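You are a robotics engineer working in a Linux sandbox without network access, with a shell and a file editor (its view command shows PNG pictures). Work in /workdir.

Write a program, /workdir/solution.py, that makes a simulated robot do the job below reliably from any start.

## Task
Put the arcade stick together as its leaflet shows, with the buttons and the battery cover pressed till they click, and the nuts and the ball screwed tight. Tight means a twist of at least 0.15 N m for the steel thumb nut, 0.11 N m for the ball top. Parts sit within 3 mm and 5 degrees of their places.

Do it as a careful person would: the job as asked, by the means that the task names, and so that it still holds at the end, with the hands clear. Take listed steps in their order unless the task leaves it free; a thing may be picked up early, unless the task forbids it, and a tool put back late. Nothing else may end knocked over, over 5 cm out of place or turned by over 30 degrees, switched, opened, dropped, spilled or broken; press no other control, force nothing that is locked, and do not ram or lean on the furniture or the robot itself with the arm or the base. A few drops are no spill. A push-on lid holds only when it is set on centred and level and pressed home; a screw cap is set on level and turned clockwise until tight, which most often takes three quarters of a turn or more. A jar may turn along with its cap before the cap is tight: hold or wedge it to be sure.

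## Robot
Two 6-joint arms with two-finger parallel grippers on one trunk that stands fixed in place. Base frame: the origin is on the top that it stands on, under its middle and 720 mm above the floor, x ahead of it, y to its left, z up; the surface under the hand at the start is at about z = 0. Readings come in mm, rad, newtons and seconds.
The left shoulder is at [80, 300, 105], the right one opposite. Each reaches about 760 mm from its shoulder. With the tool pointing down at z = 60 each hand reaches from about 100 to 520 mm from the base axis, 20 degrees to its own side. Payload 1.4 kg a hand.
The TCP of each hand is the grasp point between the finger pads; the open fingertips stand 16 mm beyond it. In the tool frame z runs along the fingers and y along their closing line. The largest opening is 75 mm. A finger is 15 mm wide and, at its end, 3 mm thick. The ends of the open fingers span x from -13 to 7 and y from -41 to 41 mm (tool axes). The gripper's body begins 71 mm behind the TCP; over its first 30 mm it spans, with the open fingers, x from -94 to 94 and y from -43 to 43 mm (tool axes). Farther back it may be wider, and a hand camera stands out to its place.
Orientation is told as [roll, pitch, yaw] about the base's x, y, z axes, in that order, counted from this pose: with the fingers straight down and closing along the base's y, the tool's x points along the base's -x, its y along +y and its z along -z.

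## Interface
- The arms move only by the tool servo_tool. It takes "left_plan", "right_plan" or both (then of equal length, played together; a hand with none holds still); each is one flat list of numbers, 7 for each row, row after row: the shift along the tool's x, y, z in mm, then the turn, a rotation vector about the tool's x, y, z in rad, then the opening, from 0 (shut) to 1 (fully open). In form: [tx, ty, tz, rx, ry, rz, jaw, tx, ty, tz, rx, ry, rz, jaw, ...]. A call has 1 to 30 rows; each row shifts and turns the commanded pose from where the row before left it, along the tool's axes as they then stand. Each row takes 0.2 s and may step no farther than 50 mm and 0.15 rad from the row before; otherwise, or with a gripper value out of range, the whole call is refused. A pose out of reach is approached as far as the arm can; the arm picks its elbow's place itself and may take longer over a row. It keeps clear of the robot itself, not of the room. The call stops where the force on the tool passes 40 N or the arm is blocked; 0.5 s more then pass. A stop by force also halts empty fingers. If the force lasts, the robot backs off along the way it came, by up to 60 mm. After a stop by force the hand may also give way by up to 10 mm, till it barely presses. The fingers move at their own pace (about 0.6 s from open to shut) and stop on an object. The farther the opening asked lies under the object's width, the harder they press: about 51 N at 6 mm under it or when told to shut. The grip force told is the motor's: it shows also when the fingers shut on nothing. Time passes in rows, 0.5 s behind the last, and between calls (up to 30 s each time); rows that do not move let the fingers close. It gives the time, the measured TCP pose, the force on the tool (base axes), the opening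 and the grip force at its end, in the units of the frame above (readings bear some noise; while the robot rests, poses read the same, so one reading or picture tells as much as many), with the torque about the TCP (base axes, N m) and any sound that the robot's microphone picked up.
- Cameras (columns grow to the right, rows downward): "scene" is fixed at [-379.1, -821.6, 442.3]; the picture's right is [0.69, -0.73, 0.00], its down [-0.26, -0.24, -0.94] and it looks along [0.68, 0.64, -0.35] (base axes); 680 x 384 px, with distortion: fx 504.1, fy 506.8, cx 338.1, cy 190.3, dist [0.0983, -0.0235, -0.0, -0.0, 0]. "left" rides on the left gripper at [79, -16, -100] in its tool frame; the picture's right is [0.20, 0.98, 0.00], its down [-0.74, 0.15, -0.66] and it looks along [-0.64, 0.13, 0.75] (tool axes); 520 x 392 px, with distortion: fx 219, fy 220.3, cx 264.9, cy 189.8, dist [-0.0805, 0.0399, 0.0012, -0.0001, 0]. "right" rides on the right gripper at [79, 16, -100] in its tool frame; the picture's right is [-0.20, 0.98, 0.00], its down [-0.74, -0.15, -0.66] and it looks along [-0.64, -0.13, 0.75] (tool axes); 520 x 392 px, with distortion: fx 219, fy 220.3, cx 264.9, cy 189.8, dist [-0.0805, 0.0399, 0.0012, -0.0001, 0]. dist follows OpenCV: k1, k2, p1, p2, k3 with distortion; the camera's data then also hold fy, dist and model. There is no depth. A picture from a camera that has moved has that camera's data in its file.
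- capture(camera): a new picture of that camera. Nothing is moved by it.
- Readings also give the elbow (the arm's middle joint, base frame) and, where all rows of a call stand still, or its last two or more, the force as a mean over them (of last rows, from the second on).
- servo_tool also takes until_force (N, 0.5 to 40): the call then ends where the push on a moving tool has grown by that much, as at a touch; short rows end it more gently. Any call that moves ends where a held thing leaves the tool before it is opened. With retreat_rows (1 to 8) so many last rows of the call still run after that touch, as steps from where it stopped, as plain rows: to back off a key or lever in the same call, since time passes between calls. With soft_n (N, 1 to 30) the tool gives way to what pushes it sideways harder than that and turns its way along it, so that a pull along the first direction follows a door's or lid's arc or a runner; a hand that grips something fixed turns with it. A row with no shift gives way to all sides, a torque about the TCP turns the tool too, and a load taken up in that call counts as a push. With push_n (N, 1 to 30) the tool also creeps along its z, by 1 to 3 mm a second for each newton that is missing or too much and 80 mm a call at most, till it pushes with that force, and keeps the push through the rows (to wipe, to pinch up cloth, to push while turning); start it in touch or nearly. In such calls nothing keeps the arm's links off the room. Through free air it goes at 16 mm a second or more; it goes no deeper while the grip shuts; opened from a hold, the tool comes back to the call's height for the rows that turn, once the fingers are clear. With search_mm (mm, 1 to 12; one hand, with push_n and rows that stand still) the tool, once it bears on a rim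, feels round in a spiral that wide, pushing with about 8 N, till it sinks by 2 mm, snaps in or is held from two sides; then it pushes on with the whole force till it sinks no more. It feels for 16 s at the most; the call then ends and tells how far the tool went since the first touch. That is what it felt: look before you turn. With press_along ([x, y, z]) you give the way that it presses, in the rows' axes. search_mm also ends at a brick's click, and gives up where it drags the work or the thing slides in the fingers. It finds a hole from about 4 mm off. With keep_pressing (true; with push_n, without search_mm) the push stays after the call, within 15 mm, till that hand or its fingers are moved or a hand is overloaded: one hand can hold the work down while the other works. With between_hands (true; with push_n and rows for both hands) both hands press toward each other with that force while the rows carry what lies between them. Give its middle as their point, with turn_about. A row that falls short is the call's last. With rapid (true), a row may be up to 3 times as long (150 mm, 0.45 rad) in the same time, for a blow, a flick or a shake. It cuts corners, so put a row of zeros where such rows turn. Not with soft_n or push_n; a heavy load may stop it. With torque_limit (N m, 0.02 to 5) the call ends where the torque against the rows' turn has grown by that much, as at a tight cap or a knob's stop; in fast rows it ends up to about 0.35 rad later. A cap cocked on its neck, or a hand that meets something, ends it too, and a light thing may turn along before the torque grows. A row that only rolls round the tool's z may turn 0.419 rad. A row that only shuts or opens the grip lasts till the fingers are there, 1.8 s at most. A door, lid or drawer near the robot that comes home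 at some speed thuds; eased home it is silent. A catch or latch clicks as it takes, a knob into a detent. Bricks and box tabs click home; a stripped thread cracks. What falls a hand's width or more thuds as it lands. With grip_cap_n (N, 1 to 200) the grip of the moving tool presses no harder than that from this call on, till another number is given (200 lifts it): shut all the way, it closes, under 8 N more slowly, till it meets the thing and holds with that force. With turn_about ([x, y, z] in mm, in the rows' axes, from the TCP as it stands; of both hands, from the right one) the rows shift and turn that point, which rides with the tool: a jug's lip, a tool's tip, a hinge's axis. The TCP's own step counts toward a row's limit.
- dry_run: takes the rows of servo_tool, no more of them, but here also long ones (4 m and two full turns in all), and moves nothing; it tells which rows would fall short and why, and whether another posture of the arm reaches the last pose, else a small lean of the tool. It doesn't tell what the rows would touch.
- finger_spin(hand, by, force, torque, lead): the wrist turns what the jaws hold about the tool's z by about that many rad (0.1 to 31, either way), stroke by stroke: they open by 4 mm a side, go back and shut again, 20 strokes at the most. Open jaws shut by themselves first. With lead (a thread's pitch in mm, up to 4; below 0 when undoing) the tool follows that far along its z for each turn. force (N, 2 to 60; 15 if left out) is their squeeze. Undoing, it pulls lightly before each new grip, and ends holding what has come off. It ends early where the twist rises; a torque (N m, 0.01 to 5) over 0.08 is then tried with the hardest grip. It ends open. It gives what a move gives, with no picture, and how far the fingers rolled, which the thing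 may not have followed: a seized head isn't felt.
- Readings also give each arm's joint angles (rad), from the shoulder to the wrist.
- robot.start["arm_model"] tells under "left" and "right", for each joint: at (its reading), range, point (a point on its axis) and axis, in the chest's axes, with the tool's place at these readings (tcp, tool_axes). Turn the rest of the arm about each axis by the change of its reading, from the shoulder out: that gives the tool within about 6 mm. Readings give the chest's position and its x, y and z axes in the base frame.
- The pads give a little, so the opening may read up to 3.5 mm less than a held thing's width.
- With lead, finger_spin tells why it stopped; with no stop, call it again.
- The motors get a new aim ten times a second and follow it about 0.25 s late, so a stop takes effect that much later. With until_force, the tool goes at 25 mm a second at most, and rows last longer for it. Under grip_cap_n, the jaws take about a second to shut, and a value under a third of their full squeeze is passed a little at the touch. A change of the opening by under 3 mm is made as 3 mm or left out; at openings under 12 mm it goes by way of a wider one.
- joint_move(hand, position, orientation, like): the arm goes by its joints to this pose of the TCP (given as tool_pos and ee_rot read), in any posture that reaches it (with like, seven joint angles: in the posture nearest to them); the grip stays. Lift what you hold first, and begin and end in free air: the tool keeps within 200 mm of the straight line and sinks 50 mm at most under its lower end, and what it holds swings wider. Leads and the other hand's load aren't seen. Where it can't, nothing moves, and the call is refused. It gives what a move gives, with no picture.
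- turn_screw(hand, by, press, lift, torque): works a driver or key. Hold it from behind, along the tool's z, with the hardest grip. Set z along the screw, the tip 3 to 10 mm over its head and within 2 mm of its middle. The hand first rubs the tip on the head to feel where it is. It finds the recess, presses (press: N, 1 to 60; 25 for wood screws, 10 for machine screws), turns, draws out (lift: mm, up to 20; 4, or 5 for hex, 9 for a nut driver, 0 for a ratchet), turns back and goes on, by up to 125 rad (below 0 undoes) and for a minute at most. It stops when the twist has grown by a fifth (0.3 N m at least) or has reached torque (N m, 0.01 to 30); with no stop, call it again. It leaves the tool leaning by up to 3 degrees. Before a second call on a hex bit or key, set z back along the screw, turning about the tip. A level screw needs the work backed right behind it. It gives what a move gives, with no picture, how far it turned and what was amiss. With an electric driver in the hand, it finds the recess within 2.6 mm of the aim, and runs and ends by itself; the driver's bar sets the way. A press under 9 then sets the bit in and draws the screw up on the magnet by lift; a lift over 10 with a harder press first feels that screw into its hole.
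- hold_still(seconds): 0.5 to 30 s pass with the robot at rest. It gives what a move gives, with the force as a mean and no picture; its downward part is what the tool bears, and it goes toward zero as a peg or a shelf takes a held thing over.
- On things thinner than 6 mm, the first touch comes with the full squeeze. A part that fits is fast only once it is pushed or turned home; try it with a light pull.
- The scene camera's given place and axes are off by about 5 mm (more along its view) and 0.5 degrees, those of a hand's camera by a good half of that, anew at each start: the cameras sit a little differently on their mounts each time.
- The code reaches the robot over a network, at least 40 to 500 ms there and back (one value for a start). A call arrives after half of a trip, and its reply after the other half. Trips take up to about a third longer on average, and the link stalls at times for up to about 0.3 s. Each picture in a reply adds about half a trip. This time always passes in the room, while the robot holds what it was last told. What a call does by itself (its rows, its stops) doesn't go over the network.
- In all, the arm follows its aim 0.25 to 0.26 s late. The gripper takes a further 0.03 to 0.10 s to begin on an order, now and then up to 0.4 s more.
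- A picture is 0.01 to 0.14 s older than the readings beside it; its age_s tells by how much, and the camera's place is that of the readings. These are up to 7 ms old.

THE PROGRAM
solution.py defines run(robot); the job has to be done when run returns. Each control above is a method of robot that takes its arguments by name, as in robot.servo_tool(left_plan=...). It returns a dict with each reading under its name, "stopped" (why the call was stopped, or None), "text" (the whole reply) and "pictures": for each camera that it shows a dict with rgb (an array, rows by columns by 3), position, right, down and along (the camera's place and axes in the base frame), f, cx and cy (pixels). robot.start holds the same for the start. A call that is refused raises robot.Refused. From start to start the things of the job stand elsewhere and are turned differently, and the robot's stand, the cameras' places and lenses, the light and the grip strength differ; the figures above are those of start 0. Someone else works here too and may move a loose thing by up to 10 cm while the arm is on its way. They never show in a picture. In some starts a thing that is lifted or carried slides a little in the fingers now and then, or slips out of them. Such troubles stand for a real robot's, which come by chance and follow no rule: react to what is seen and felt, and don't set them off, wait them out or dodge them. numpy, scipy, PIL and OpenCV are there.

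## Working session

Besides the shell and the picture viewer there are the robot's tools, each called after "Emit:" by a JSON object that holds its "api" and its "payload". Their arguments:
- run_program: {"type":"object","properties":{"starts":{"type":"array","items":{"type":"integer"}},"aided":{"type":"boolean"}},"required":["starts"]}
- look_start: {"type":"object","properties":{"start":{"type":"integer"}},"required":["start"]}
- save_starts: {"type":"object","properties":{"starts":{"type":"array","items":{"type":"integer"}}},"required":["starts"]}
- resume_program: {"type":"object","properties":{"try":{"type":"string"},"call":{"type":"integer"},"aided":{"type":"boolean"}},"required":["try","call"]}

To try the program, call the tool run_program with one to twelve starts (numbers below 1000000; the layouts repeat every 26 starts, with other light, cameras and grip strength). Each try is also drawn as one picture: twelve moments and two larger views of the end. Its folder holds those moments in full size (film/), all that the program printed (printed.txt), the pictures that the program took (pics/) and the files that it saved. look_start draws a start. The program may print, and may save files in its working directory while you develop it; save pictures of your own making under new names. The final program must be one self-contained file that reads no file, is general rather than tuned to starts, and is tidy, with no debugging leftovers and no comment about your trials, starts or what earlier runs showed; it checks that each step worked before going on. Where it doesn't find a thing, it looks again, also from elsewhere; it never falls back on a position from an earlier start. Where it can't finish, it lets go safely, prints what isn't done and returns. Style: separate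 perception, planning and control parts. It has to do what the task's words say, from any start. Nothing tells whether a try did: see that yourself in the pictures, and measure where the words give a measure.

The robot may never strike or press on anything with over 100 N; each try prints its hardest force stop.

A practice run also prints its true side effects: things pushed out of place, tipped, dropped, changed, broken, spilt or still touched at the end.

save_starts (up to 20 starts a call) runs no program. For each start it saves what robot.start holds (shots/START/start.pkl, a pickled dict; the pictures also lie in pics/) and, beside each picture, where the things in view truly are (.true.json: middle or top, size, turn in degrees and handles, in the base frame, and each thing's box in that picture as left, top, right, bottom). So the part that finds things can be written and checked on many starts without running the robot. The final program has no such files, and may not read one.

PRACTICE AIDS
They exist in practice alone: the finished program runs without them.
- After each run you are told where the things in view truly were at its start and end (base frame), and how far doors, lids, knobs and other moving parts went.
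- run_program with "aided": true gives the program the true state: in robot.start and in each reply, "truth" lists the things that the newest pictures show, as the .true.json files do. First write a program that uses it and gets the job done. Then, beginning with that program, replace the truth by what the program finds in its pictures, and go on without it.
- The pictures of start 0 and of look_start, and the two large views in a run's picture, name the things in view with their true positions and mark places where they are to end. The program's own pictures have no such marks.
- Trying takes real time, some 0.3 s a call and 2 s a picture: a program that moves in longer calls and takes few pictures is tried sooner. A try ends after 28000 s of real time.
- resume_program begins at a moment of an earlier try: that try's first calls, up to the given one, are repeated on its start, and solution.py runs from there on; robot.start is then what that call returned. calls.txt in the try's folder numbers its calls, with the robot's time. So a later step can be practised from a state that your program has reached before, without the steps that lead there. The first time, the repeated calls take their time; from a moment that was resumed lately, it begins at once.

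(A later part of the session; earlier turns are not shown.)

```bash
cd /workdir && cat src/40_planner.py src/50_arm.py
```

```text
# ======================================================================== planning

TRAVEL_HEIGHT = 148.0
DRAG = 70.0
RELOCATION = 20.0   # the cost of setting a part down elsewhere for a better grip
STRAIGHT_ELBOW = np.arctan2(FOREARM[1], FOREARM[0])
NEAR_FOOT = 235.0
ARM_BASE = np.vstack([*(block(45, 100, (0, z), ARM_FOOT[:2]).lid for z in (30, 60)),
                      *(lathe([(48, z)], ARM_FOOT[:2], sides=24).points for z in range(70, 165, 15))])

# The sweep over the table: bearing from the arm's foot (degrees), distance, and the hand's roll (degrees).
SWEEP = ((-28, 170, -62), (-15, 300, -55), (-22, 330, 10), (-30, 230, 25), (10, 200, 0),
         (12, 325, 0), (40, 345, -20), (45, 320, 40), (58, 240, -35), (56, 225, 40))
# Views of the case: x and y from its middle, height, the hand's yaw and lean (degrees), and the opening.
CASE_VIEWS = ((-20, 90, 150, -40, 0, 75), (-50, -40, 165, 20, 0, 75), (-10, -110, 160, 70, 0, 0),
              (50, -10, 120, 100, 0, 40), (10, 0, 125, 0, 0, 0), (-30, -10, 130, 0, 25, 75),
              (-20, 10, 110, 20, 15, 0), (50, -10, 120, -70, 0, 75))


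def bearing(tool):
    return np.arctan2(tool[1, 3] - ARM_FOOT[1], tool[0, 3] - ARM_FOOT[0])


def reach(tool):
    return apart(tool, shift(*ARM_FOOT))


def outward(tool, by):
    return shift(by * np.cos(bearing(tool)), by * np.sin(bearing(tool))) @ tool


def hand_pose(point, yaw, lean=0.0):
    """The tool at a point with the fingers down, leaned about their closing line toward the camera."""
    return upright(*point, yaw) @ turn(1, -lean) @ FINGERS_DOWN


def grasp_pose(kind, yaw, lean=0.0):
    """The tool in a part's frame. However it leans, its fingertips end at the same height."""
    depth = (kind.grip_depth - FINGER_SECTIONS[0][1] * abs(np.sin(lean))) / np.cos(lean)
    return hand_pose((0, 0, kind.grip_height), yaw, lean) @ shift(z=depth - FINGER_TIP)


def shortfall(value, wanted, scale):
    return (max(0.0, wanted - value) / scale) ** 2


class Planner:
    """Chooses poses of the tool that the arm reaches with ease and that keep the hand off other things."""

    def __init__(self, scene, arm):
        self.scene, self.calibration, self.arm = scene, scene.calibration, arm

    # ------------------------------------------------------------------ judging a pose

    def strain(self, tool):
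        """Grows toward the joints' limits and a straight elbow; infinite out of reach."""
        joints = self.calibration.joints(tool)
        room, bend = joint_room(joints), joints[2] - STRAIGHT_ELBOW
        return np.inf if room < 0.04 or bend < 0.25 else shortfall(room, 0.2, 0.1) + shortfall(bend, 0.9, 0.2)

    def obstacles(self, near, but=None):
        """Points on all that stands round a place."""
        points = np.vstack([self.scene.clutter, *(carry(pose, piece.lid) for piece, pose in self.scene.standing(but))])
        return points[np.linalg.norm(points[:, :2] - near[:2, 3], axis=1) < 240]

    @staticmethod
    def clearance(tool, opening, obstacles):
        """How near the hand comes to anything that stands higher than its fingertips."""
        points = obstacles[obstacles[:, 2] > carry(tool, [0, 0, FINGER_TIP])[2] - 1]
        pieces = hand_pieces(opening) + [(CAMERA_MOUNT, np.eye(4)), (WRIST, np.eye(4))]
        return min(piece.distance(carry(inverse(tool @ pose), points)).min(initial=np.inf) for piece, pose in pieces)

    def foot_room(self, tool):
        """About how near the hand comes to its own arm's foot."""
        return self.clearance(tool, 50, ARM_BASE) if reach(tool) < NEAR_FOOT + 40 else np.inf

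    def cost(self, tool, rise, opening, obstacles):
        """Of working at a pose, which the tool must reach straight down from so much higher."""
        strain = max(self.strain(tool), self.strain(shift(z=rise) @ tool))
        clearance = self.clearance(tool, opening, obstacles) if strain < np.inf else -np.inf
        room = self.foot_room(tool) if clearance > -3 else -np.inf
        if room < -10:
            return np.inf
        roll = wrap(yaw_of(tool @ FINGERS_DOWN) - bearing(tool))
        return strain + 0.2 * roll ** 2 + shortfall(clearance, 14, 3.5) + shortfall(room, 20, 12)

    def cheapest(self, options, opening=lambda tool: None, depth=0.0):
        """Of (cost, pose) pairs, the best pose that the robot lets the tool reach and press so far down from."""
        for cost, tool in sorted(options, key=lambda option: option[0]):
            if cost == np.inf:
                break
            if reach(tool) > NEAR_FOOT:
                return tool
            poses = self.route(self.arm.tool, tool) + [shift(z=-depth) @ outward(tool, -4)]
            joints = [self.calibration.joints(pose) for pose in poses]
            if min(map(joint_room, joints)) > 0 and self.arm.may_pass(joints, opening(tool)):
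                return tool
        raise Trouble("the hand finds no way to a place")

    # ------------------------------------------------------------------ getting about

    def raised(self, tool, height):
        """The tool at another height, leaned back as far as the arm needs; near its foot it may stay lower."""
        frame, room = upright(*tool[:3, 3], bearing(tool)), min(10.0, self.foot_room(tool)) - 2
        for z in np.arange(height, min(tool[2, 3], height - 45), -10):
            poses = (shift(z=z - tool[2, 3]) @ frame @ turn(1, -lean) @ inverse(frame) @ tool
                     for lean in np.arange(0, 50, 2) * DEG)
            pose = next((pose for pose in poses if self.strain(pose) < np.inf), None)
            if pose is not None and self.foot_room(pose) > room:
                return pose
        return tool

    def route(self, start, goal):
        """Straight up, across at a safe height and well away from the arm's foot, and straight down."""
        def column(tool):
            heights = [*np.arange(tool[2, 3] + 20, TRAVEL_HEIGHT - 10, 30), max(TRAVEL_HEIGHT, tool[2, 3])]
            poses = [self.raised(tool, height) for height in heights]
            if across and reach(tool) < NEAR_FOOT - 35:
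                poses.append(self.raised(outward(poses[-1], NEAR_FOOT - 25 - reach(tool)), heights[-1]))
            return poses
        across = apart(start, goal) > 25 or abs(wrap(yaw_of(start @ FINGERS_DOWN) - yaw_of(goal @ FINGERS_DOWN))) > 0.4
        return column(start) + column(goal)[::-1] + [goal]

    def sweep(self):
        poses = [hand_pose((upright(*ARM_FOOT[:2], 0, swing * DEG) @ [distance, 0, 155, 1])[:3], (swing + roll) * DEG)
                 for swing, distance, roll in SWEEP]
        return [self.raised(pose, pose[2, 3]) for pose in poses]

    def case_views(self):
        middle = self.calibration.case()[:2, 3]
        return [(self.raised(hand_pose((*middle + (x, y), z), yaw * DEG, lean * DEG), z), opening)
                for x, y, z, yaw, lean, opening in CASE_VIEWS]

    # ------------------------------------------------------------------ handling parts

    def _placings(self, step, held):
        case, kind = self.calibration.case(), step.kind
        obstacles = self.obstacles(case @ shift(*step.place))
        tools = [case @ upright(*step.place, step.seat, yaw) @ inverse(held)
                 for yaw in np.arange(0, 2 * np.pi - 0.01, kind.period or 15 * DEG)]
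        return [(self.cost(tool, step.entry - step.seat + 12, kind.width(inverse(held)) + 10, obstacles), tool)
                for tool in tools]

    def placing_cost(self, step, held):
        return np.inf if step.kind.awkward(inverse(held)) else min(cost for cost, _ in self._placings(step, held))

    def placing(self, step, held):
        """The part's best yaw on the case; held is its pose in the tool's frame."""
        tool = self.cheapest(self._placings(step, held), depth=22.0 if step.clicks else 8.0)
        return yaw_of(inverse(self.calibration.case()) @ tool @ held)

    def grasp(self, thing, step):
        """The best pose of the tool in a part's frame, for taking it up and for setting it in.

        If need be it is an awkward one that only does to move the part elsewhere."""
        @cache
        def afterwards(yaw, lean):
            return min(self.placing_cost(step, inverse(grasp_pose(kind, yaw, lean))), RELOCATION)
        kind, obstacles, options = thing.kind, self.obstacles(thing.pose, thing), []
        ends = (0, -1, 1) if len(kind.grip_widths) > 1 and reach(thing.pose) < NEAR_FOOT else (0,)
        for lean, yaw, end in product(np.arange(-32, 41, 8) * DEG, np.arange(0, 360, 15) * DEG, ends):
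            grasp = grasp_pose(kind, yaw, lean)
            grasp = shift(*end * kind.leeway(grasp)) @ grasp if end else grasp
            skew, opening = kind.skew(grasp), kind.opening(grasp)
            if skew < 35 * DEG and opening > kind.width(grasp) + 7:
                cost = self.cost(thing.pose @ grasp, kind.rise + 10, opening, obstacles)
                if cost < np.inf:
                    cost += 10 * skew + (RELOCATION + 1 if end else afterwards(yaw if kind.period else 0.0, lean))
                    options.append((cost + (lean / 0.3) ** 2 + 1.5 * (opening > 62), thing.pose @ grasp))
        back = inverse(thing.pose)
        return back @ self.cheapest(options, lambda tool: kind.opening(back @ tool))

    def drag(self, thing):
        """How shut fingertips, pressed on its top, slide a part into the open: the tool's first pose, and its shift."""
        obstacles = self.obstacles(thing.pose, thing)
        around = np.vstack([obstacles, ARM_BASE]) * [1, 1, 0] + [0, 0, 1]

        def merit(way):
            poses = [shift(*share * way) @ thing.pose for share in np.linspace(0, 1, 7)]
            rooms = [min(piece.distance(carry(inverse(pose), around)).min() for piece in thing.kind.solids)
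                     for pose in poses]
            return 4 * min(*rooms, 8) + min(rooms[-1], 40) - abs(reach(poses[-1]) - 300) / 2
        way = max((DRAG * turn(2, angle)[:2, 0] for angle in np.arange(0, 360, 7.5) * DEG), key=merit)
        top = carry(thing.pose, [0, 0, thing.kind.height])
        tools = [hand_pose(top, yaw, lean) @ shift(z=-FINGER_TIP)
                 for yaw, lean in product(np.arange(0, 360, 10) * DEG, np.arange(-16, 33, 8) * DEG)]
        return self.cheapest([(sum(self.cost(shift(*share * way) @ tool, 15, 0, obstacles) for share in (0, 0.5, 1))
                               + (tilt_of(tool @ FINGERS_DOWN) / 0.15) ** 2, tool) for tool in tools], lambda _: 0), way

    def parking(self, held):
        """The best pose of the tool for setting the held part down on a bare patch of the table."""
        here, opening, options = self.arm.tool, held.kind.opening(inverse(held.pose)), []
        for spot in (shift(*at) for at in self.scene.bare):
            obstacles = self.obstacles(spot)
            room = np.linalg.norm(obstacles[:, :2] - spot[:2, 3], axis=1).min(initial=np.inf) - held.kind.radius
            if room > 8 and 200 < reach(spot) < 430:
                extra = shortfall(room, 35, 12) + apart(spot, here) / 150
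                tools = [spot @ turn(2, yaw) @ inverse(held.pose) for yaw in np.arange(0, 360, 60) * DEG]
                options += [(self.cost(tool, 20, opening, obstacles) + extra, tool) for tool in tools]
        return self.cheapest(options)

    def stroke(self, kind, seat):
        """The widest turn that the hand can make round a screwed part: its middle pose, and half its angle."""
        obstacles, runs, pitch = self.obstacles(seat), [[]], 3.5 * DEG
        for roll in np.arange(126 * DEG, -127 * DEG, -pitch):
            tool = shift(*seat[:3, 3]) @ grasp_pose(kind, bearing(seat) + roll)
            if (self.strain(tool) < 1.5 and self.foot_room(tool) > 15
                    and self.clearance(tool, kind.width(tool) + 8, obstacles) > 4):
                runs[-1].append(tool)
            else:
                runs.append([])
        run = max(runs, key=len)
        if len(run) < 15:
            raise Trouble(f"there is no room to turn the {kind.name}")
        return run[len(run) // 2], (len(run) - 1) // 2 * pitch


# ========================================================================= control

class Arm:
    """Moves the right arm by its joints, and makes up for their friction and softness."""
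    DEAD_BAND = np.array([5, 10, 10, 9, 8, 6]) * 1e-3
    STIFFNESS = np.array([80, 80, 80, 10, 10, 10]) * 1e3

    def __init__(self, robot, calibration):
        self.robot, self.calibration = robot, calibration
        self.clicks = 0
        self._take(robot.start)
        self.aim, self.opening = self.joints.copy(), min(self.width, FULL_OPENING)
        self.bias, self.dead_band = np.zeros(6), self.DEAD_BAND.copy()

    def _take(self, reply):
        self.reply = reply
        self.joints, self.width = read_joints(reply), reply["right_width"]
        self.force, self.twist = np.array(reply["right_contact_force"], float), reply["right_wrist_torque"][2]
        self._listen(reply)

    def _listen(self, reply):
        self.clicks += "snap" in reply["text"]
        return reply

    @property
    def stance(self):
        return Stance(self.joints, np.clip((self.aim - self.bias - self.joints) / self.dead_band, -1, 1), self.width)

    @property
    def tool(self):
        return self.calibration.tool(self.joints, self.stance.drive)

    def _plan(self, aims):
        poses = tool_at(np.vstack([self.aim, *aims]))
        rows = np.c_[step_of(inverse(poses[:-1]) @ poses[1:]), np.full(len(aims), self.opening / FULL_OPENING)]
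        return rows.round(6).ravel().tolist()

    def send(self, aims, opening=None, **options):
        """Plays one row for each aim; tells why it was stopped, if it was."""
        self.opening = self.opening if opening is None else float(np.clip(opening, 0, FULL_OPENING))
        for first in range(0, len(aims), 30):
            part = aims[first:first + 30]
            self._take(self.robot.servo_tool(right_plan=self._plan(part), **options))
            self.aim = part[-1]
            stopped = self.reply["stopped"] or ("out of reach" if "out of reach" in self.reply["text"] else None)
            if stopped:
                self.aim, self.bias = self.joints.copy(), np.zeros(6)
                return stopped
        return None

    def may_pass(self, waypoints, opening=None):
        """Asks the robot whether the arm keeps clear of itself; it judges by the opening as that stands."""
        if opening is not None and abs(opening - self.opening) > 3:
            self.grip(opening)
        aims = [self.aim]
        for goal in waypoints:
            aims += list(np.linspace(aims[-1], goal + self.bias, int(np.abs(goal - aims[-1]).max() / 0.6) + 2)[1:])
        return "fall short" not in self.robot.dry_run(right_plan=self._plan(aims[1:][-30:]))["text"]

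    @staticmethod
    def _between(start, end, pace):
        """Rows along a straight line of the joints, no more than the pace apart."""
        poses = tool_at(np.linspace(start, end, 9))
        steps = step_of(inverse(poses[:-1]) @ poses[1:])
        size = 8 * max(np.linalg.norm(steps[:, :3], axis=1).max() / pace,
                       np.linalg.norm(steps[:, 3:], axis=1).max() / 0.14)
        return list(np.linspace(start, end, int(size) + 2)[1:])

    def _wind_up(self, joints, push):
        """How far the aim must lie beyond the joints for the tool to push down with a force."""
        return -push * jacobian(lambda q: tool_at(q)[2, 3], joints) / self.STIFFNESS

    def move(self, waypoints, opening=None, pace=40.0, push=0.0, touching=False, **options):
        """Goes through joint readings, and at the last of them pushes down with a force."""
        wanted, aims = self.joints, [self.aim]
        for goal in waypoints:
            start, way = wanted, np.clip((goal - wanted) / 0.003, -1, 1)
            for wanted in self._between(start, goal, pace):
                aims += self._between(aims[-1], wanted + self.bias + way * self.dead_band, 45.0)
        if push:
            aims += self._between(aims[-1], aims[-1] + self._wind_up(wanted, push), 8.0)
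        before = self.joints
        stopped = self.send(aims[1:], opening, **options)
        if not (stopped or touching or push):
            lag, moved = self.aim - self.joints, (self.joints - before) * way > 0.003
            surprise = moved * (lag - way * self.dead_band - self.bias)
            self.dead_band = np.clip(self.dead_band + 0.08 * surprise * way, 0.002, 0.04)
            self.bias = np.clip(self.bias + 0.45 * surprise, lag - 1.2 * self.dead_band, lag + 1.2 * self.dead_band)
        return stopped

    def relax(self):
        """Takes the load off whatever the tool bears on."""
        self.move([self.joints], touching=True)

    def grip(self, opening, **options):
        return self.send([self.aim], opening, **options)

    def capture(self):
        return Picture(self._listen(self.robot.capture(camera="right"))["pictures"]["right"])
```

```bash
cd /workdir && cat src/55_hand.py src/60_job.py; cat dev/dbg.py
```

```text
class Hand:
    """Takes the tool through poses of the world, and feels what it meets."""
    SQUEEZE = 40.0
    TIGHT = 0.32    # N m; about twice what the task asks, since the joints' friction shows in the reading

    def __init__(self, arm, planner):
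        self.arm, self.planner, self.held = arm, planner, None

    def shoot(self):
        return Shot(self.arm.capture(), self.arm.stance, self.held)

    def go(self, poses, **options):
        """Tells whether the move was ended by the torque limit."""
        joints = [self.arm.calibration.joints(pose) for pose in poses]
        if min(map(joint_room, joints)) < 0:
            raise Trouble("a place is out of reach")
        return self._check(self.arm.move(joints, **options))

    def _check(self, stopped):
        if self.held and ("left the tool" in (stopped or "") or self.arm.width < 0.5 * self.held.kind.grip_widths[0]):
            name, self.held = self.held.kind.name, None
            raise Trouble(f"the {name} slipped out of the fingers")
        if stopped and "torque" not in stopped:
            raise Trouble(f"the arm was stopped ({stopped})")
        return bool(stopped)

    def travel(self, goal, **options):
        self.go(self.planner.route(self.arm.tool, goal), **options)

    def glide(self, goal, pace=12.0, **options):
        """Goes along a straight line."""
        start = self.arm.tool
        step = step_of(inverse(start) @ goal)
        parts = int(max(np.linalg.norm(step[:3]) / 12, np.linalg.norm(step[3:]) / 0.12)) + 1
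        self.go([start @ nudge(step * (i + 1) / parts) for i in range(parts)], pace=pace, **options)

    def rise(self, by, **options):
        self.go([self.planner.raised(self.arm.tool, self.arm.tool[2, 3] + by * share) for share in (0.3, 0.6, 1.0)],
                pace=12.0, **options)

    def miss(self, goal):
        """How far the fingertips are beside and above where they should be."""
        x, y, z = carry(self.arm.tool, [0, 0, FINGER_TIP]) - carry(goal, [0, 0, FINGER_TIP])
        return np.hypot(x, y), z

    def settle(self, goal, beside, above, tries=4, **options):
        """Goes to a pose, and again till the fingertips are that near to it."""
        self.glide(goal, 8.0, **options)
        for _ in range(tries):
            if (np.abs(self.miss(goal)) < (beside, above)).all():
                break
            self.glide(goal, 3.0)

    def shut(self, kind, grasp, squeeze=SQUEEZE):
        """Tells whether the fingers met something as wide as that part."""
        self.arm.grip(0, grip_cap_n=squeeze)
        return -3.5 - 25 * kind.skew(grasp) < self.arm.width - kind.width(grasp) < 1.5 + 8 * kind.skew(grasp)

    def let_go(self, margin=10.0):
        """Takes the load off the part and opens."""
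        self.held = None
        self.arm.relax()
        self.arm.grip(self.arm.width + margin)

    def feel_in(self, inside):
        """Lowers the held part to just under a pose; tells whether it got there."""
        self.glide(shift(z=-4.5) @ inside, 4.0, touching=True)
        if 0 <= self.miss(inside)[1] < 2.5:
            self.press(6)
        return self.miss(inside)[1] < 0

    def comes_off(self):
        """Pulls lightly at the held part; tells whether it rose, or else has caught on a thread."""
        goal = shift(z=8) @ self.arm.tool
        self.glide(goal, 4.0, touching=True)
        if self.miss(goal)[1] > -6 or self.arm.force[2] > -2.5:
            return True
        self.arm.relax()
        return False

    def press(self, force):
        self._check(self.arm.move([self.arm.joints], push=force))

    def rolled(self, middle):
        return step_of(inverse(middle) @ self.arm.tool)[5]

    def roll(self, middle, angle, **options):
        """Turns about the axis of a pose, till the tool stands so far clockwise of it."""
        now = self.rolled(middle)
        return self.go([middle @ turn(2, a) for a in np.linspace(now, angle, int(abs(angle - now) / 0.13) + 2)[1:]],
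                       **options)

    def turn_till_tight(self, kind, middle, half, most):
        """Screws a part down stroke by stroke, and then in small steps till it is tight; gives the turns made."""
        drag, turned, stiff = [0.05], 0.0, False
        if abs(self.rolled(middle)) > half:
            self.travel(shift(z=kind.rise + 12) @ middle @ turn(2, -half))
            self.settle(shift(z=kind.rise + 8) @ middle @ turn(2, -half), 1.5, 2.5)
        while turned < 2 * np.pi * most:
            self.roll(shift(z=1) @ middle, -half)
            self.settle(middle @ turn(2, -half), 1.5, 1.2, 2)
            if not self.shut(kind, middle, 200.0 if stiff else 25.0):
                raise Trouble(f"the {kind.name} is not on its thread")
            if stiff:
                for angle in np.arange(4, 46, 3.5) * DEG:
                    self.go([middle @ turn(2, angle - half)], touching=True)
                    if self.arm.twist - np.median(drag) > self.TIGHT:
                        self.let_go(8.0)
                        return turned / (2 * np.pi)
                stiff = False
            else:
                stiff = self.roll(shift(z=-1) @ middle, half, touching=True, torque_limit=0.12)
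                drag += [] if stiff else [self.arm.twist]
            turned += self.rolled(middle) + half
            self.let_go(8.0)
        raise Trouble(f"the {kind.name} does not get tight")


# ========================================================================= the job

# Where a part is tried, in turn, round the place at which its hole is seen.
PECKS = [shift(radius * np.cos(angle), radius * np.sin(angle))
         for radius, angles in ((0.0, (0, 0)), (1.2, (0, 180, 60, 240, 120, 300)), (2.4, (30, 210, 90, 270, 150, 330)))
         for angle in np.array(angles) * DEG]


class Assembly:
    """Works through the leaflet, and checks each step before the next."""

    def __init__(self, robot):
        start = robot.start
        self.calibration = Calibration(inverse(read_tool(start)) @ read_camera(start["pictures"]["right"]))
        self.scene = Scene(self.calibration)
        self.arm = Arm(robot, self.calibration)
        self.planner = Planner(self.scene, self.arm)
        self.hand = Hand(self.arm, self.planner)
        self.todo = list(LEAFLET)

    def work(self):
        self.survey()
        while self.todo:
            self.mount(self.todo[0])
            self.todo.pop(0)

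    # ------------------------------------------------------------------ looking

    def look_from(self, poses, opening=None):
        """A picture from the end of a way, or from as far as the arm gets along it."""
        with suppress(Trouble):
            self.hand.go(poses, opening=opening)
        return self.hand.shoot()

    def look_round(self):
        """Pictures from the poses of the sweep, the nearest first."""
        poses = self.planner.sweep()
        while poses:
            pose = poses.pop(np.argmin([apart(pose, self.arm.tool) for pose in poses]))
            self.hand.travel(pose, opening=0)
            yield self.hand.shoot()

    def take_stock(self, shots):
        kinds = [step.kind for step in self.todo]
        self.scene.take_stock(shots, kinds[1:] if self.hand.held else kinds)

    def survey(self):
        """Finds the case, calibrates the hand on it, and finds the parts and the clutter round them."""
        self.hand.go([self.planner.raised(self.arm.tool, 180), self.planner.raised(hand_pose((280, -350, 0), 0), 180)])
        shots = [self.look_from([pose], 0) for pose in self.planner.sweep()]
        for shot in [shot for shot in shots if self.scene.see_case(shot) is None]:
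            self.scene.see_case(shot)
        if not self.calibration.knows_case:
            raise Trouble("the case is not in sight")
        for pose, opening in self.planner.case_views():
            shots.append(self.look_from([pose], opening))
            self.scene.see_fingers(shots[-1])
            self.scene.see_case(shots[-1])
        self.take_stock(shots)
        self.scene.map_clutter(shots)

    def locate(self, kind):
        """A loose part of this kind; if none is known, the table is searched."""
        shots, search = [], self.look_round()
        while not any(thing.kind is kind for thing in self.scene.loose):
            shots.append(next(search, None))
            if shots[-1] is None:
                raise Trouble(f"no {kind.name} stands on the table")
            self.scene.see_case(shots[-1])
            self.take_stock(shots[-3:])
        return next(thing for thing in self.scene.loose if thing.kind is kind)

    def stays(self, thing):
        """Looks at a part again, and tells whether it is still where it was."""
        was = thing.pose
        self.take_stock([self.hand.shoot()])
        return thing in self.scene.loose and apart(thing.pose, was) < 6

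    def sight_slot(self, step, must_see=False):
        """A step's place on the case's top, and the held part, as they are seen from here."""
        shot, was = self.hand.shoot(), self.calibration.case()
        case = self.scene.see_case(shot)
        if case is None and must_see and all(self.scene.see_case(shot) is None for shot in self.look_round()):
            raise Trouble("the case is not in sight")
        if apart(self.calibration.case() @ shift(*step.place), was @ shift(*step.place)) > 6:
            raise Trouble("the case has moved")
        self.hand.held = self.scene.see_held(shot)
        case = self.calibration.case() if case is None else case
        slot = case @ shift(*step.place)
        joystick = next((thing for thing in self.scene.mounted if thing.kind is JOYSTICK), None)
        if joystick and step.place == WELL:
            slot = case @ shift(*self.scene.see_mounted(shot, case, joystick, 1.0).pose[:2, 3])
        return upright(*slot[:3, 3], yaw_of(slot))

    # ------------------------------------------------------------------ the steps

    def mount(self, step):
        """Does one step of the leaflet; after a mishap it tries again, with a fresh grip every other time."""
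        for attempt in range(6):
            try:
                if self.hand.held and attempt % 2 == 0:
                    self.set_down()
                if not self.hand.held:
                    self.pick(step)
                seat = self.insert(step)
                break
            except Trouble as trouble:
                print(f"Trying again: {trouble}.")
        else:
            raise Trouble(f"the {step.kind.name} could not be set in")
        if step.turns:
            self.screw(step, seat)
        else:
            self.hand.let_go()
        self.hand.rise(step.kind.rise + 12)
        self.scene.mounted.append(Thing(step.kind, upright(*step.place, step.seat)))

    def pick(self, step):
        kind, hand = step.kind, self.hand
        for _ in range(8):
            thing = self.locate(kind)
            try:
                grasp = self.planner.grasp(thing, step)
            except Trouble:
                self.slide_out(thing)
                continue
            hand.travel(self.planner.raised(thing.pose @ grasp, TRAVEL_HEIGHT), opening=kind.opening(grasp))
            if not self.stays(thing):
                continue
            grasp = self.planner.grasp(thing, step)
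            hand.travel(shift(z=kind.rise + 10) @ thing.pose @ grasp, opening=kind.opening(grasp))
            if self.stays(thing) and self.take(thing, grasp):
                if not kind.awkward(grasp) and self.planner.placing_cost(step, hand.held.pose) < np.inf:
                    return
                self.set_down()
        raise Trouble(f"the {kind.name} could not be picked up")

    def slide_out(self, thing):
        """Slides a part that the fingers cannot get round to where they can."""
        start, way = self.planner.drag(thing)
        self.hand.travel(shift(z=15) @ start, opening=0)
        if self.stays(thing):
            self.hand.go([shift(*share * way, -6) @ start for share in np.linspace(0, 1, 8)], pace=5.0, touching=True)
            self.scene.loose.remove(thing)
            self.hand.rise(30)

    def take(self, thing, grasp):
        """Comes down on a part from just above it, grips and lifts it; tells whether that worked."""
        kind, hand = thing.kind, self.hand
        hand.settle(shift(z=kind.rise + 3) @ thing.pose @ grasp, 1.8, 2.5)
        for higher in (0.0, 1.3):
            goal = shift(z=higher) @ thing.pose @ grasp
            hand.settle(goal, 1.5, 0.9, 3)
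            if hand.miss(goal)[1] < 3 and hand.shut(kind, grasp):
                hand.held = self.scene.see_grasped(hand.shoot(), thing)
                self.scene.loose.remove(thing)
                self.scene.bare.append(thing.pose[:2, 3])
                hand.rise(15)
                return True
            self.arm.grip(kind.opening(grasp))
        hand.rise(kind.rise + 10)
        return False

    def set_down(self):
        """Puts the held part on a bare patch of the table."""
        hand, held = self.hand, self.hand.held
        spot = self.planner.parking(held)
        hand.travel(shift(z=10) @ spot)
        hand.glide(shift(z=-5) @ spot, 4.0, touching=True)
        pose = self.arm.tool @ held.pose
        self.scene.loose.insert(0, Thing(held.kind, upright(*pose[:2, 3], 0, yaw_of(pose))))
        hand.let_go()
        hand.rise(held.kind.rise + 12)

    def insert(self, step):
        """Sets the held part in and presses it home; gives the pose of its seat in the world."""
        hand = self.hand
        yaw = self.planner.placing(step, hand.held.pose)
        slot = self.calibration.case() @ shift(*step.place)

        def tool(height):
            return slot @ upright(0, 0, height, yaw) @ inverse(hand.held.pose)
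        hand.travel(self.planner.raised(tool(step.entry + 20), max(TRAVEL_HEIGHT, tool(step.entry + 20)[2, 3])))
        slot = self.sight_slot(step, must_see=True)
        hand.travel(tool(step.entry + 10))
        for peck in PECKS:
            slot = self.sight_slot(step) @ peck
            hand.settle(tool(step.entry + 4), 0.8, 2.0)
            clicks = self.arm.clicks
            if hand.feel_in(tool(step.inside)) or step.turns and not hand.comes_off():
                break
            hand.glide(tool(step.entry + 10))
        else:
            raise Trouble(f"the {step.kind.name} does not go in")
        slot = shift(*(self.arm.tool @ hand.held.pose)[:2, 3] - slot[:2, 3]) @ slot
        if step.turns:
            return slot @ shift(z=step.seat)
        hand.glide(tool(step.seat), 6.0, touching=True)
        for force in (10, 16, 22, 28, 33) if step.clicks else (5, 10):
            hand.press(force)
            if self.arm.clicks > clicks if step.clicks else hand.miss(tool(step.seat))[1] < 2:
                return slot @ shift(z=step.seat)
        raise Trouble(f"the {step.kind.name} does not go home")

    def screw(self, step, seat):
        self.hand.press(4)
        self.hand.let_go(8.0)
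        turns = self.hand.turn_till_tight(step.kind, *self.planner.stroke(step.kind, seat), step.turns + 4)
        if turns < 0.6 * step.turns:
            raise Trouble(f"the {step.kind.name} jams on its thread")

    def retire(self):
        """Sets down what the hand still holds, and takes the hand clear of the work."""
        with suppress(Trouble):
            if self.hand.held:
                self.set_down()
        with suppress(Trouble):
            if not self.hand.held and self.arm.width > self.arm.opening + 2:
                self.hand.let_go()
            self.hand.travel(self.planner.raised(hand_pose((280, -380, 0), 0), 170))


def run(robot):
    assembly = Assembly(robot)
    try:
        assembly.work()
        print("The arcade stick is put together.")
    except (Trouble, robot.Refused) as trouble:
        print(f"Stopped: {trouble}. Not done: {', '.join(step.kind.name for step in assembly.todo)}.")
    assembly.retire()
"""debug wrapper: logs, checkpoints, resume"""
import lib,time,io,traceback
from lib import *
F=[None];N=[0];SH=[];TRUTH=[None];A=[None]
def log(*a):
    if F[0] is None: F[0]=open('debug.txt','a')
    print(*a,file=F[0],flush=True)
lib.log=log
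class Rob:
    def __init__(s,r): s.r=r;s.start=r.start;s.Refused=r.Refused
    def __getattr__(s,n):
        f=getattr(s.r,n)
        def g(**k):
            x=f(**k);N[0]+=1
            if n=='capture': TRUTH[0]=x.get('truth')
            return x
        return g
import re
def notes(r): return [l for l in r['text'].split('\n') if l and not re.match(r'(left_|right_|chest|clock|truth|right joints allow|left joints allow)',l)]
D=[0]
def wrap_(cls,name,after=None,before=None):
    f=getattr(cls,name)
    def g(s,*a,**k):
        if before: before(s,*a,**k)
        r=f(s,*a,**k)
        if after: after(s,r,*a,**k)
        return r
    setattr(cls,name,g)
def fmt(P): return f"{P[:3,3].round(1)} yaw {yaw_of(P)/DEG:.1f} tilt {tilt_of(P)/DEG:.1f}"
def fmth(P): return f"{P[:3,3].round(2)} axis {(P[:3,2]/DEG).round(1)[:2]}"
def a_send(s,r,aims,opening=None,**k):
    T=s.tool;x=''
    j=A[0]
    if j and j.hand.held and j.todo and j.calibration.knows_case:
        d=inverse(j.calibration.case()@shift(*j.todo[0].place))@T@j.hand.held.pose
        if np.hypot(*d[:2,3])<15: x=f' part {d[:3,3].round(1)}'
    log(f"    #{N[0]} t{s.reply['clock']:.0f} n{len(aims)} tcp {T[:3,3].round(1)} y{yaw_of(T@FINGERS_DOWN)/DEG:.0f} F {s.force} Mz {s.twist} w {s.width} g {s.reply['right_grasp_force']}{x}",k or '',notes(s.reply) or '')
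wrap_(Arm,'send',a_send)
def a_shoot(s,r):
    SH.append(dict(n=N[0],stance=r.stance.__dict__,held=r.held and (r.held.kind.name,r.held.pose),values=s.arm.calibration.values.copy(),truth=TRUTH[0],step=len(LEAFLET)-len(A[0].todo)))
    log(f'  shot #{N[0]}')
wrap_(Hand,'shoot',a_shoot)
wrap_(Hand,'settle',lambda s,r,goal,*a,**k:log('  settled %.1f %.1f'%s.miss(goal)))
wrap_(Hand,'comes_off',lambda s,r:log('  comes_off',r))
wrap_(Hand,'feel_in',lambda s,r,*a,**k:log('  feel_in',r))
wrap_(Scene,'see_case',lambda s,r,sh:log('  case',None if r is None else (step_of(inverse(s.calibration.case())@r)/[1,1,1,DEG,DEG,DEG]).round(2),'places',(len(s.calibration.values)-24)//3))
wrap_(Scene,'see_grasped',lambda s,r,sh,t:log('  grasped',fmth(r.pose),'%.2f'%r.score))
wrap_(Scene,'see_held',lambda s,r,sh:log('  held','same' if r is sh.held else 'SLID '+fmth(r.pose)+' %.2f'%r.score))
wrap_(Scene,'see_mounted',lambda s,r,*a:log('  mounted',r.kind.name,fmt(r.pose),'%.2f'%r.score))
OLD={}
def b_stock(s,*a): OLD.clear();OLD.update({t:t.pose for t in s.loose})
def a_stock(s,r,*a):
    k=A[0].todo[0].kind
    log('  stock',len(s.loose),'/',len(A[0].todo),*[f'NEW {t.kind.name} {t.pose[:2,3].round()} {t.score:.2f};' for t in s.loose if t not in OLD],*[f'LOST {t.kind.name};' for t in OLD if t not in s.loose],*[f'{t.kind.name} d {(t.pose-OLD[t])[:2,3].round(1)};' for t in s.loose if t in OLD and (t.kind is k or apart(t.pose,OLD[t])>3)])
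wrap_(Scene,'take_stock',a_stock,b_stock)
def a_grasp(s,r,t,st):
    T=t.pose@r;log('  grasp at',t.pose[:2,3].round(),'roll %.0f lean %.0f clear %.0f strain %.1f'%(wrap(yaw_of(T@FINGERS_DOWN)-bearing(T))/DEG,np.arcsin(r[2,0])/DEG*-1,s.clearance(T,t.kind.width(r)+12,s.obstacles(t.pose,t)),s.strain(T)),'r %.0f foot %.0f skew %.0f'%(reach(T),s.foot_room(T),t.kind.skew(r)/DEG),'off',carry(r,[0,0,FINGER_TIP])[:2].round(),'AWKWARD'*bool(t.kind.awkward(r)))
wrap_(Planner,'grasp',a_grasp)
wrap_(Planner,'drag',lambda s,r,t:log('  DRAG',t.pose[:2,3].round(),r[1],'roll %.0f tilt %.0f'%(wrap(yaw_of(r[0]@FINGERS_DOWN)-bearing(r[0]))/DEG,tilt_of(r[0]@FINGERS_DOWN)/DEG)))
wrap_(Planner,'stroke',lambda s,r,*a:log('  stroke %.0f'%(2*r[1]/DEG)))
wrap_(Arm,'may_pass',lambda s,r,w,o=None:log('  may_pass',r,'#%d'%N[0],'r %.0f'%reach(tool_at(w[-1])),o))
wrap_(Hand,'turn_till_tight',lambda s,r,*a:log('  turns %.1f'%r))
wrap_(Assembly,'set_down',lambda s,r:log('  SETDOWN',fmt(s.scene.loose[0].pose)))
STATIC={}
def _reg():
    for i,st in enumerate(LEAFLET): STATIC[f's{i}']=st;STATIC[f'k{i}']=st.kind
_reg();BYID={id(v):k for k,v in STATIC.items()}
class Pk(pickle.Pickler):
    def persistent_id(s,o): return 'robot' if isinstance(o,Rob) else BYID.get(id(o))
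def load_ck(path,robot=None):
    class Up(pickle.Unpickler):
        def persistent_load(s,p): return robot if p=='robot' else STATIC[p]
    return Up(open(path,'rb')).load()
def checkpoint(j,name):
    r=j.arm.reply;j.arm.reply={k:v for k,v in r.items() if k!='pictures'}
    Pk(open(f'ck_{name}.pkl','wb')).dump((j,N[0]));log(f'CHECKPOINT ck_{name} call {N[0]}')
def truth_line(j):
    T=TRUTH[0] or [];c=[t for t in T if 'case' in t['name']]
    if c:
        C=upright(*c[0]['centre'][:2],46,c[0]['yaw']*DEG)
        return [(t['name'],carry(inverse(C),t['centre'])[:2].round(1),t['foot_top_z'][0]-46,t['tilt']) for t in T if t['foot_top_z'][0]>5]
def b_mount(s,st):
    i=LEAFLET.index(st);log(f"=== {i} {st.kind.name} t {s.arm.reply['clock']}");checkpoint(s,i);save()
wrap_(Assembly,'mount',None,b_mount)
wrap_(Assembly,'screw',None,lambda s,st,*a:checkpoint(s,f'{LEAFLET.index(st)}s'))
_init=Trouble.__init__
def tell_truth(j):
    for cam in ('scene','right'):
        T=j.arm.robot.r.capture(camera=cam).get('truth') or [];N[0]+=1
        log('  TRUTH',cam,[(t['name'],t['centre'],t['foot_top_z'],t['yaw'],t['tilt']) for t in T if j.todo[0].kind.name.split()[0] in t['name']+' thumb'*('nut' in t['name']) or 'case' in t['name']])
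        if cam=='right': SH.append(dict(n=N[0],stance=j.arm.stance.__dict__,held=None,values=j.calibration.values.copy(),truth=T,step=len(LEAFLET)-len(j.todo)))
def t_init(s,*a):
    _init(s,*a);log('  TROUBLE',*a)
    if A[0] and A[0].todo and re.search('slipped|stands|thread|tight|go in|go home|case',a[0]): tell_truth(A[0])
_mount=Assembly.mount
GO_ON=[True];LAST=[15]
def mount_on(s,st):
    if LEAFLET.index(st)>LAST[0]: return
    try: _mount(s,st)
    except Trouble as t:
        log('  GAVEUP',t);print('GAVEUP',t)
        if st.kind is JOYSTICK or not GO_ON[0]: raise
        if s.hand.held: s.set_down()
Assembly.mount=mount_on
Trouble.__init__=t_init
def save(): pickle.dump(SH,open('shots.pkl','wb'))
def go(robot,ck=None,prep=None):
    rob=Rob(robot);init=Assembly.__init__
    def ini(s,r):
        A[0]=s
        if ck:
            j,N[0]=load_ck(ck,rob);s.__dict__=j.__dict__;s.survey=lambda:None
            if prep: prep(s)
        else: init(s,r)
    Assembly.__init__=ini
    if ck:
        gs=lambda s:{k:v for k,v in s.__dict__.items() if k!='survey'};Assembly.__getstate__=gs
    try: lib.run(rob)
    except BaseException: log(traceback.format_exc());raise
    finally: save();print('clock',A[0].arm.reply['clock'],'calls',N[0])
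```

```bash
cd /workdir && awk '/=== 10 /,0' runs/035_start36/debug.txt | cut -c1-330 | head -90
```

```text
=== 10 joystick unit t 455.0
CHECKPOINT ck_10 call 298
  grasp at [ 483. -139.] roll -18 lean 16 clear 32 strain 0.0 r 452 foot inf skew 0 off [ 3. -0.] 
    #299 t458 n10 tcp [ 478.6 -139.4  152.3] y3 F [1.5 0.7 1.2] Mz 0.01 w 21.1 g 0.0  
  shot #300
  stock 6 / 6 joystick unit d [ 0.5 -0.3];
  grasp at [ 484. -140.] roll -18 lean 16 clear 32 strain 0.0 r 452 foot inf skew 0 off [ 3. -0.] 
    #301 t461 n4 tcp [ 482.9 -137.2  100.5] y3 F [5.3 1.8 1.5] Mz 0.02 w 21.1 g 0.0  
  shot #302
  stock 6 / 6 joystick unit d [-0.5  0.9];
    #303 t462 n1 tcp [ 481.3 -137.4   91.1] y3 F [ 0.4 -0.5  0.2] Mz 0.03 w 21.1 g 0.0  
  settled 1.8 -1.8
    #304 t465 n8 tcp [ 482.  -138.3   56.7] y3 F [-0.1  0.5 -0.6] Mz 0.0 w 21.1 g 0.1  
    #305 t466 n1 tcp [ 482.  -137.7   53.3] y3 F [ 1.5 -0.9  0.7] Mz -0.01 w 21.1 g 0.1  
    #306 t467 n1 tcp [ 481.7 -138.6   53.4] y3 F [-2.9 -0.4 -0.4] Mz 0.02 w 21.1 g 0.0  
    #307 t468 n1 tcp [ 482.  -138.1   55.7] y3 F [-2.7 -0.6 -1.9] Mz 0.03 w 21.1 g 0.0  
  settled 0.7 1.2
    #308 t469 n1 tcp [ 482.2 -136.8   57.4] y3 F [-2.5 -1.7 -0.1] Mz 0.01 w 8.2 g 37.5 {'grip_cap_n': 40.0} 
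  shot #309
  grasped [15.61 -0.29 55.5 ] axis [-15.9  -0.1] 0.97
    #310 t471 n3 tcp [ 480.  -138.2   69.2] y3 F [-1.  -1.6 -2.3] Mz 0.03 w 8.2 g 37.8  
    #311 t474 n16 tcp [ 461.  -133.8  155.9] y15 F [0.3 0.1 0.7] Mz 0.05 w 0.0 g 39.4  ['stopped in row 6 (right hand): the held thing left the tool; the commanded pose is now the measured one']
  TROUBLE the joystick unit slipped out of the fingers
  TRUTH scene [('arcade stick case', [336.0, -203.0, 32.0], [0.0, 65.0], -91.0, 0), ('joystick unit', [444.0, -83.0, 38.0], [-5.0, 81.0], 4.0, 55)]
  TRUTH right [('arcade stick case', [336.0, -203.0, 32.0], [0.0, 65.0], -91.0, 0), ('joystick unit', [444.0, -83.0, 38.0], [-5.0, 81.0], 4.0, 55)]
    #314 t477 n6 tcp [ 381.5 -231.6  154. ] y12 F [1.6 0.7 1. ] Mz 0.01 w 0.0 g 39.0  
  shot #315
  case [ 0.31  0.1  -0.16  0.01  0.04 -0.03] places 1
  stock 5 / 6
    #316 t480 n6 tcp [ 256.5 -265.5  153.1] y10 F [-0.2  0.8 -0.2] Mz 0.03 w 0.0 g 39.5  
  shot #317
  case [ 0.62  0.45  0.53  0.07  0.08 -0.08] places 1
  stock 5 / 6
    #318 t486 n19 tcp [ 212.5 -380.9  156.1] y-90 F [-0.5 -0.1 -0.3] Mz 0.01 w 0.0 g 39.9  
  shot #319
  case [-0.02  0.59 -0.07 -0.02 -0.01  0.01] places 1
  stock 5 / 6
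    #320 t491 n15 tcp [ 259.1 -414.3  154.5] y-6 F [ 0.3 -0.7 -0.8] Mz 0.0 w 0.0 g 39.4  
  shot #321
  case [-0.02  0.22  0.04 -0.01  0.01  0.03] places 1
  stock 5 / 6
    #322 t496 n11 tcp [ 347.8 -378.3  154.3] y-70 F [ 0.  -1.4 -0.5] Mz 0.02 w 0.0 g 39.6  
  shot #323
  case [ 0.03  0.5  -0.13  0.01 -0.02  0.03] places 1
  stock 5 / 6
    #324 t500 n10 tcp [ 364.  -423.7  155.1] y-12 F [-2.7  0.1 -3.1] Mz -0.03 w 0.0 g 39.4  
  shot #325
  case [ 0.05 -0.48  0.23  0.    0.03  0.02] places 1
  stock 5 / 6
    #326 t504 n12 tcp [324.1 -80.1 156.2] y20 F [-0.1  0.2 -0.7] Mz 0.05 w 0.0 g 40.1  
  shot #327
  case [ 0.66  0.14 -0.18 -0.03  0.04 -0.14] places 1
  stock 5 / 6
    #328 t509 n11 tcp [287.2 -73.  155. ] y85 F [ 0.2 -0.5 -0.4] Mz -0.03 w 0.0 g 39.7  
  shot #329
  case [-0.13 -0.31  0.   -0.01  0.01  0.06] places 1
  stock 5 / 6
    #330 t513 n10 tcp [189.8 -95.9 156.6] y23 F [0.4 0.  0.4] Mz 0.03 w 0.0 g 39.4  
  shot #331
  case [-0.38 -0.62 -0.05  0.02  0.05  0.23] places 1
  stock 5 / 6
    #332 t518 n12 tcp [ 187.3 -112.9  156.6] y96 F [0.7 0.3 1.1] Mz -0.05 w 0.0 g 39.5  
  shot #333
  case [ 0.03  0.09 -0.13 -0.04  0.    0.17] places 1
  stock 5 / 6
  TROUBLE no joystick unit stands on the table
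  TRUTH scene [('arcade stick case', [336.0, -203.0, 32.0], [0.0, 65.0], -91.0, 0), ('joystick unit', [444.0, -83.0, 38.0], [-5.0, 81.0], 4.0, 55)]
  TRUTH right [('arcade stick case', [336.0, -203.0, 32.0], [0.0, 65.0], -91.0, 0), ('joystick unit', [444.0, -83.0, 38.0], [-5.0, 81.0], 4.0, 55)]
    #336 t522 n3 tcp [ 187.1 -113.5  155.6] y96 F [0.3 0.5 1.1] Mz -0.02 w 0.0 g 40.0  
  shot #337
  case [ 0.41  0.5  -0.06 -0.03 -0.    0.02] places 1
  stock 5 / 6
    #338 t527 n12 tcp [184.9 -96.9 154.8] y24 F [-0.4  0.1 -1.3] Mz 0.03 w 0.0 g 39.2  
  shot #339
  case [ 0.13 -0.57 -0.11  0.01  0.04  0.11] places 1
  stock 6 / 6 NEW joystick unit [256. 239.] 0.70;
  grasp at [256. 239.] roll 4 lean 40 clear 92 strain 0.0 r 571 foot inf skew 0 off [2. 6.] AWKWARD
    #340 t531 n11 tcp [257.  199.5 152.5] y68 F [-2.  -5.5 -2.4] Mz -0.05 w 21.1 g 0.2  ['right hand out of reach, approached as far as the arm can: row 10 (row 10: the arm would meet the other arm; short by 36.0 mm and 0.122 rad)']
  TROUBLE the arm was stopped (out of reach)
  grasp at [256. 239.] roll 4 lean 40 clear 92 strain 0.0 r 571 foot inf skew 0 off [2. 6.] AWKWARD
    #341 t532 n4 tcp [257.  199.5 152.6] y68 F [-1.7 -3.5 -1.7] Mz -0.02 w 21.1 g 0.1  ['right hand out of reach, approached as far as the arm can: row 2 (row 2: the arm would meet the other arm; short by 22.0 mm and 0.07 rad)']
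  TROUBLE the arm was stopped (out of reach)
  grasp at [256. 239.] roll 4 lean 40 clear 92 strain 0.0 r 571 foot inf skew 0 off [2. 6.] AWKWARD
    #342 t534 n4 tcp [257.  199.5 152.6] y68 F [-0.9 -4.1 -1. ] Mz -0.05 w 21.1 g 0.0  ['right hand out of reach, approached as far as the arm can: row 2 (row 2: the arm would meet the other arm; short by 21.0 mm and 0.07 rad)']
  TROUBLE the arm was stopped (out of reach)
  grasp at [256. 239.] roll 4 lean 40 clear 92 strain 0.0 r 571 foot inf skew 0 off [2. 6.] AWKWARD
    #343 t535 n4 tcp [257.  199.6 152.6] y68 F [-1.2 -2.9 -1.6] Mz -0.03 w 21.1 g 0.1  ['right hand out of reach, approached as far as the arm can: row 2 (row 2: the arm would meet the other arm; short by 22.0 mm and 0.07 rad)']
  TROUBLE the arm was stopped (out of reach)
  TROUBLE the joystick unit could not be set in
  GAVEUP the joystick unit could not be set in
```

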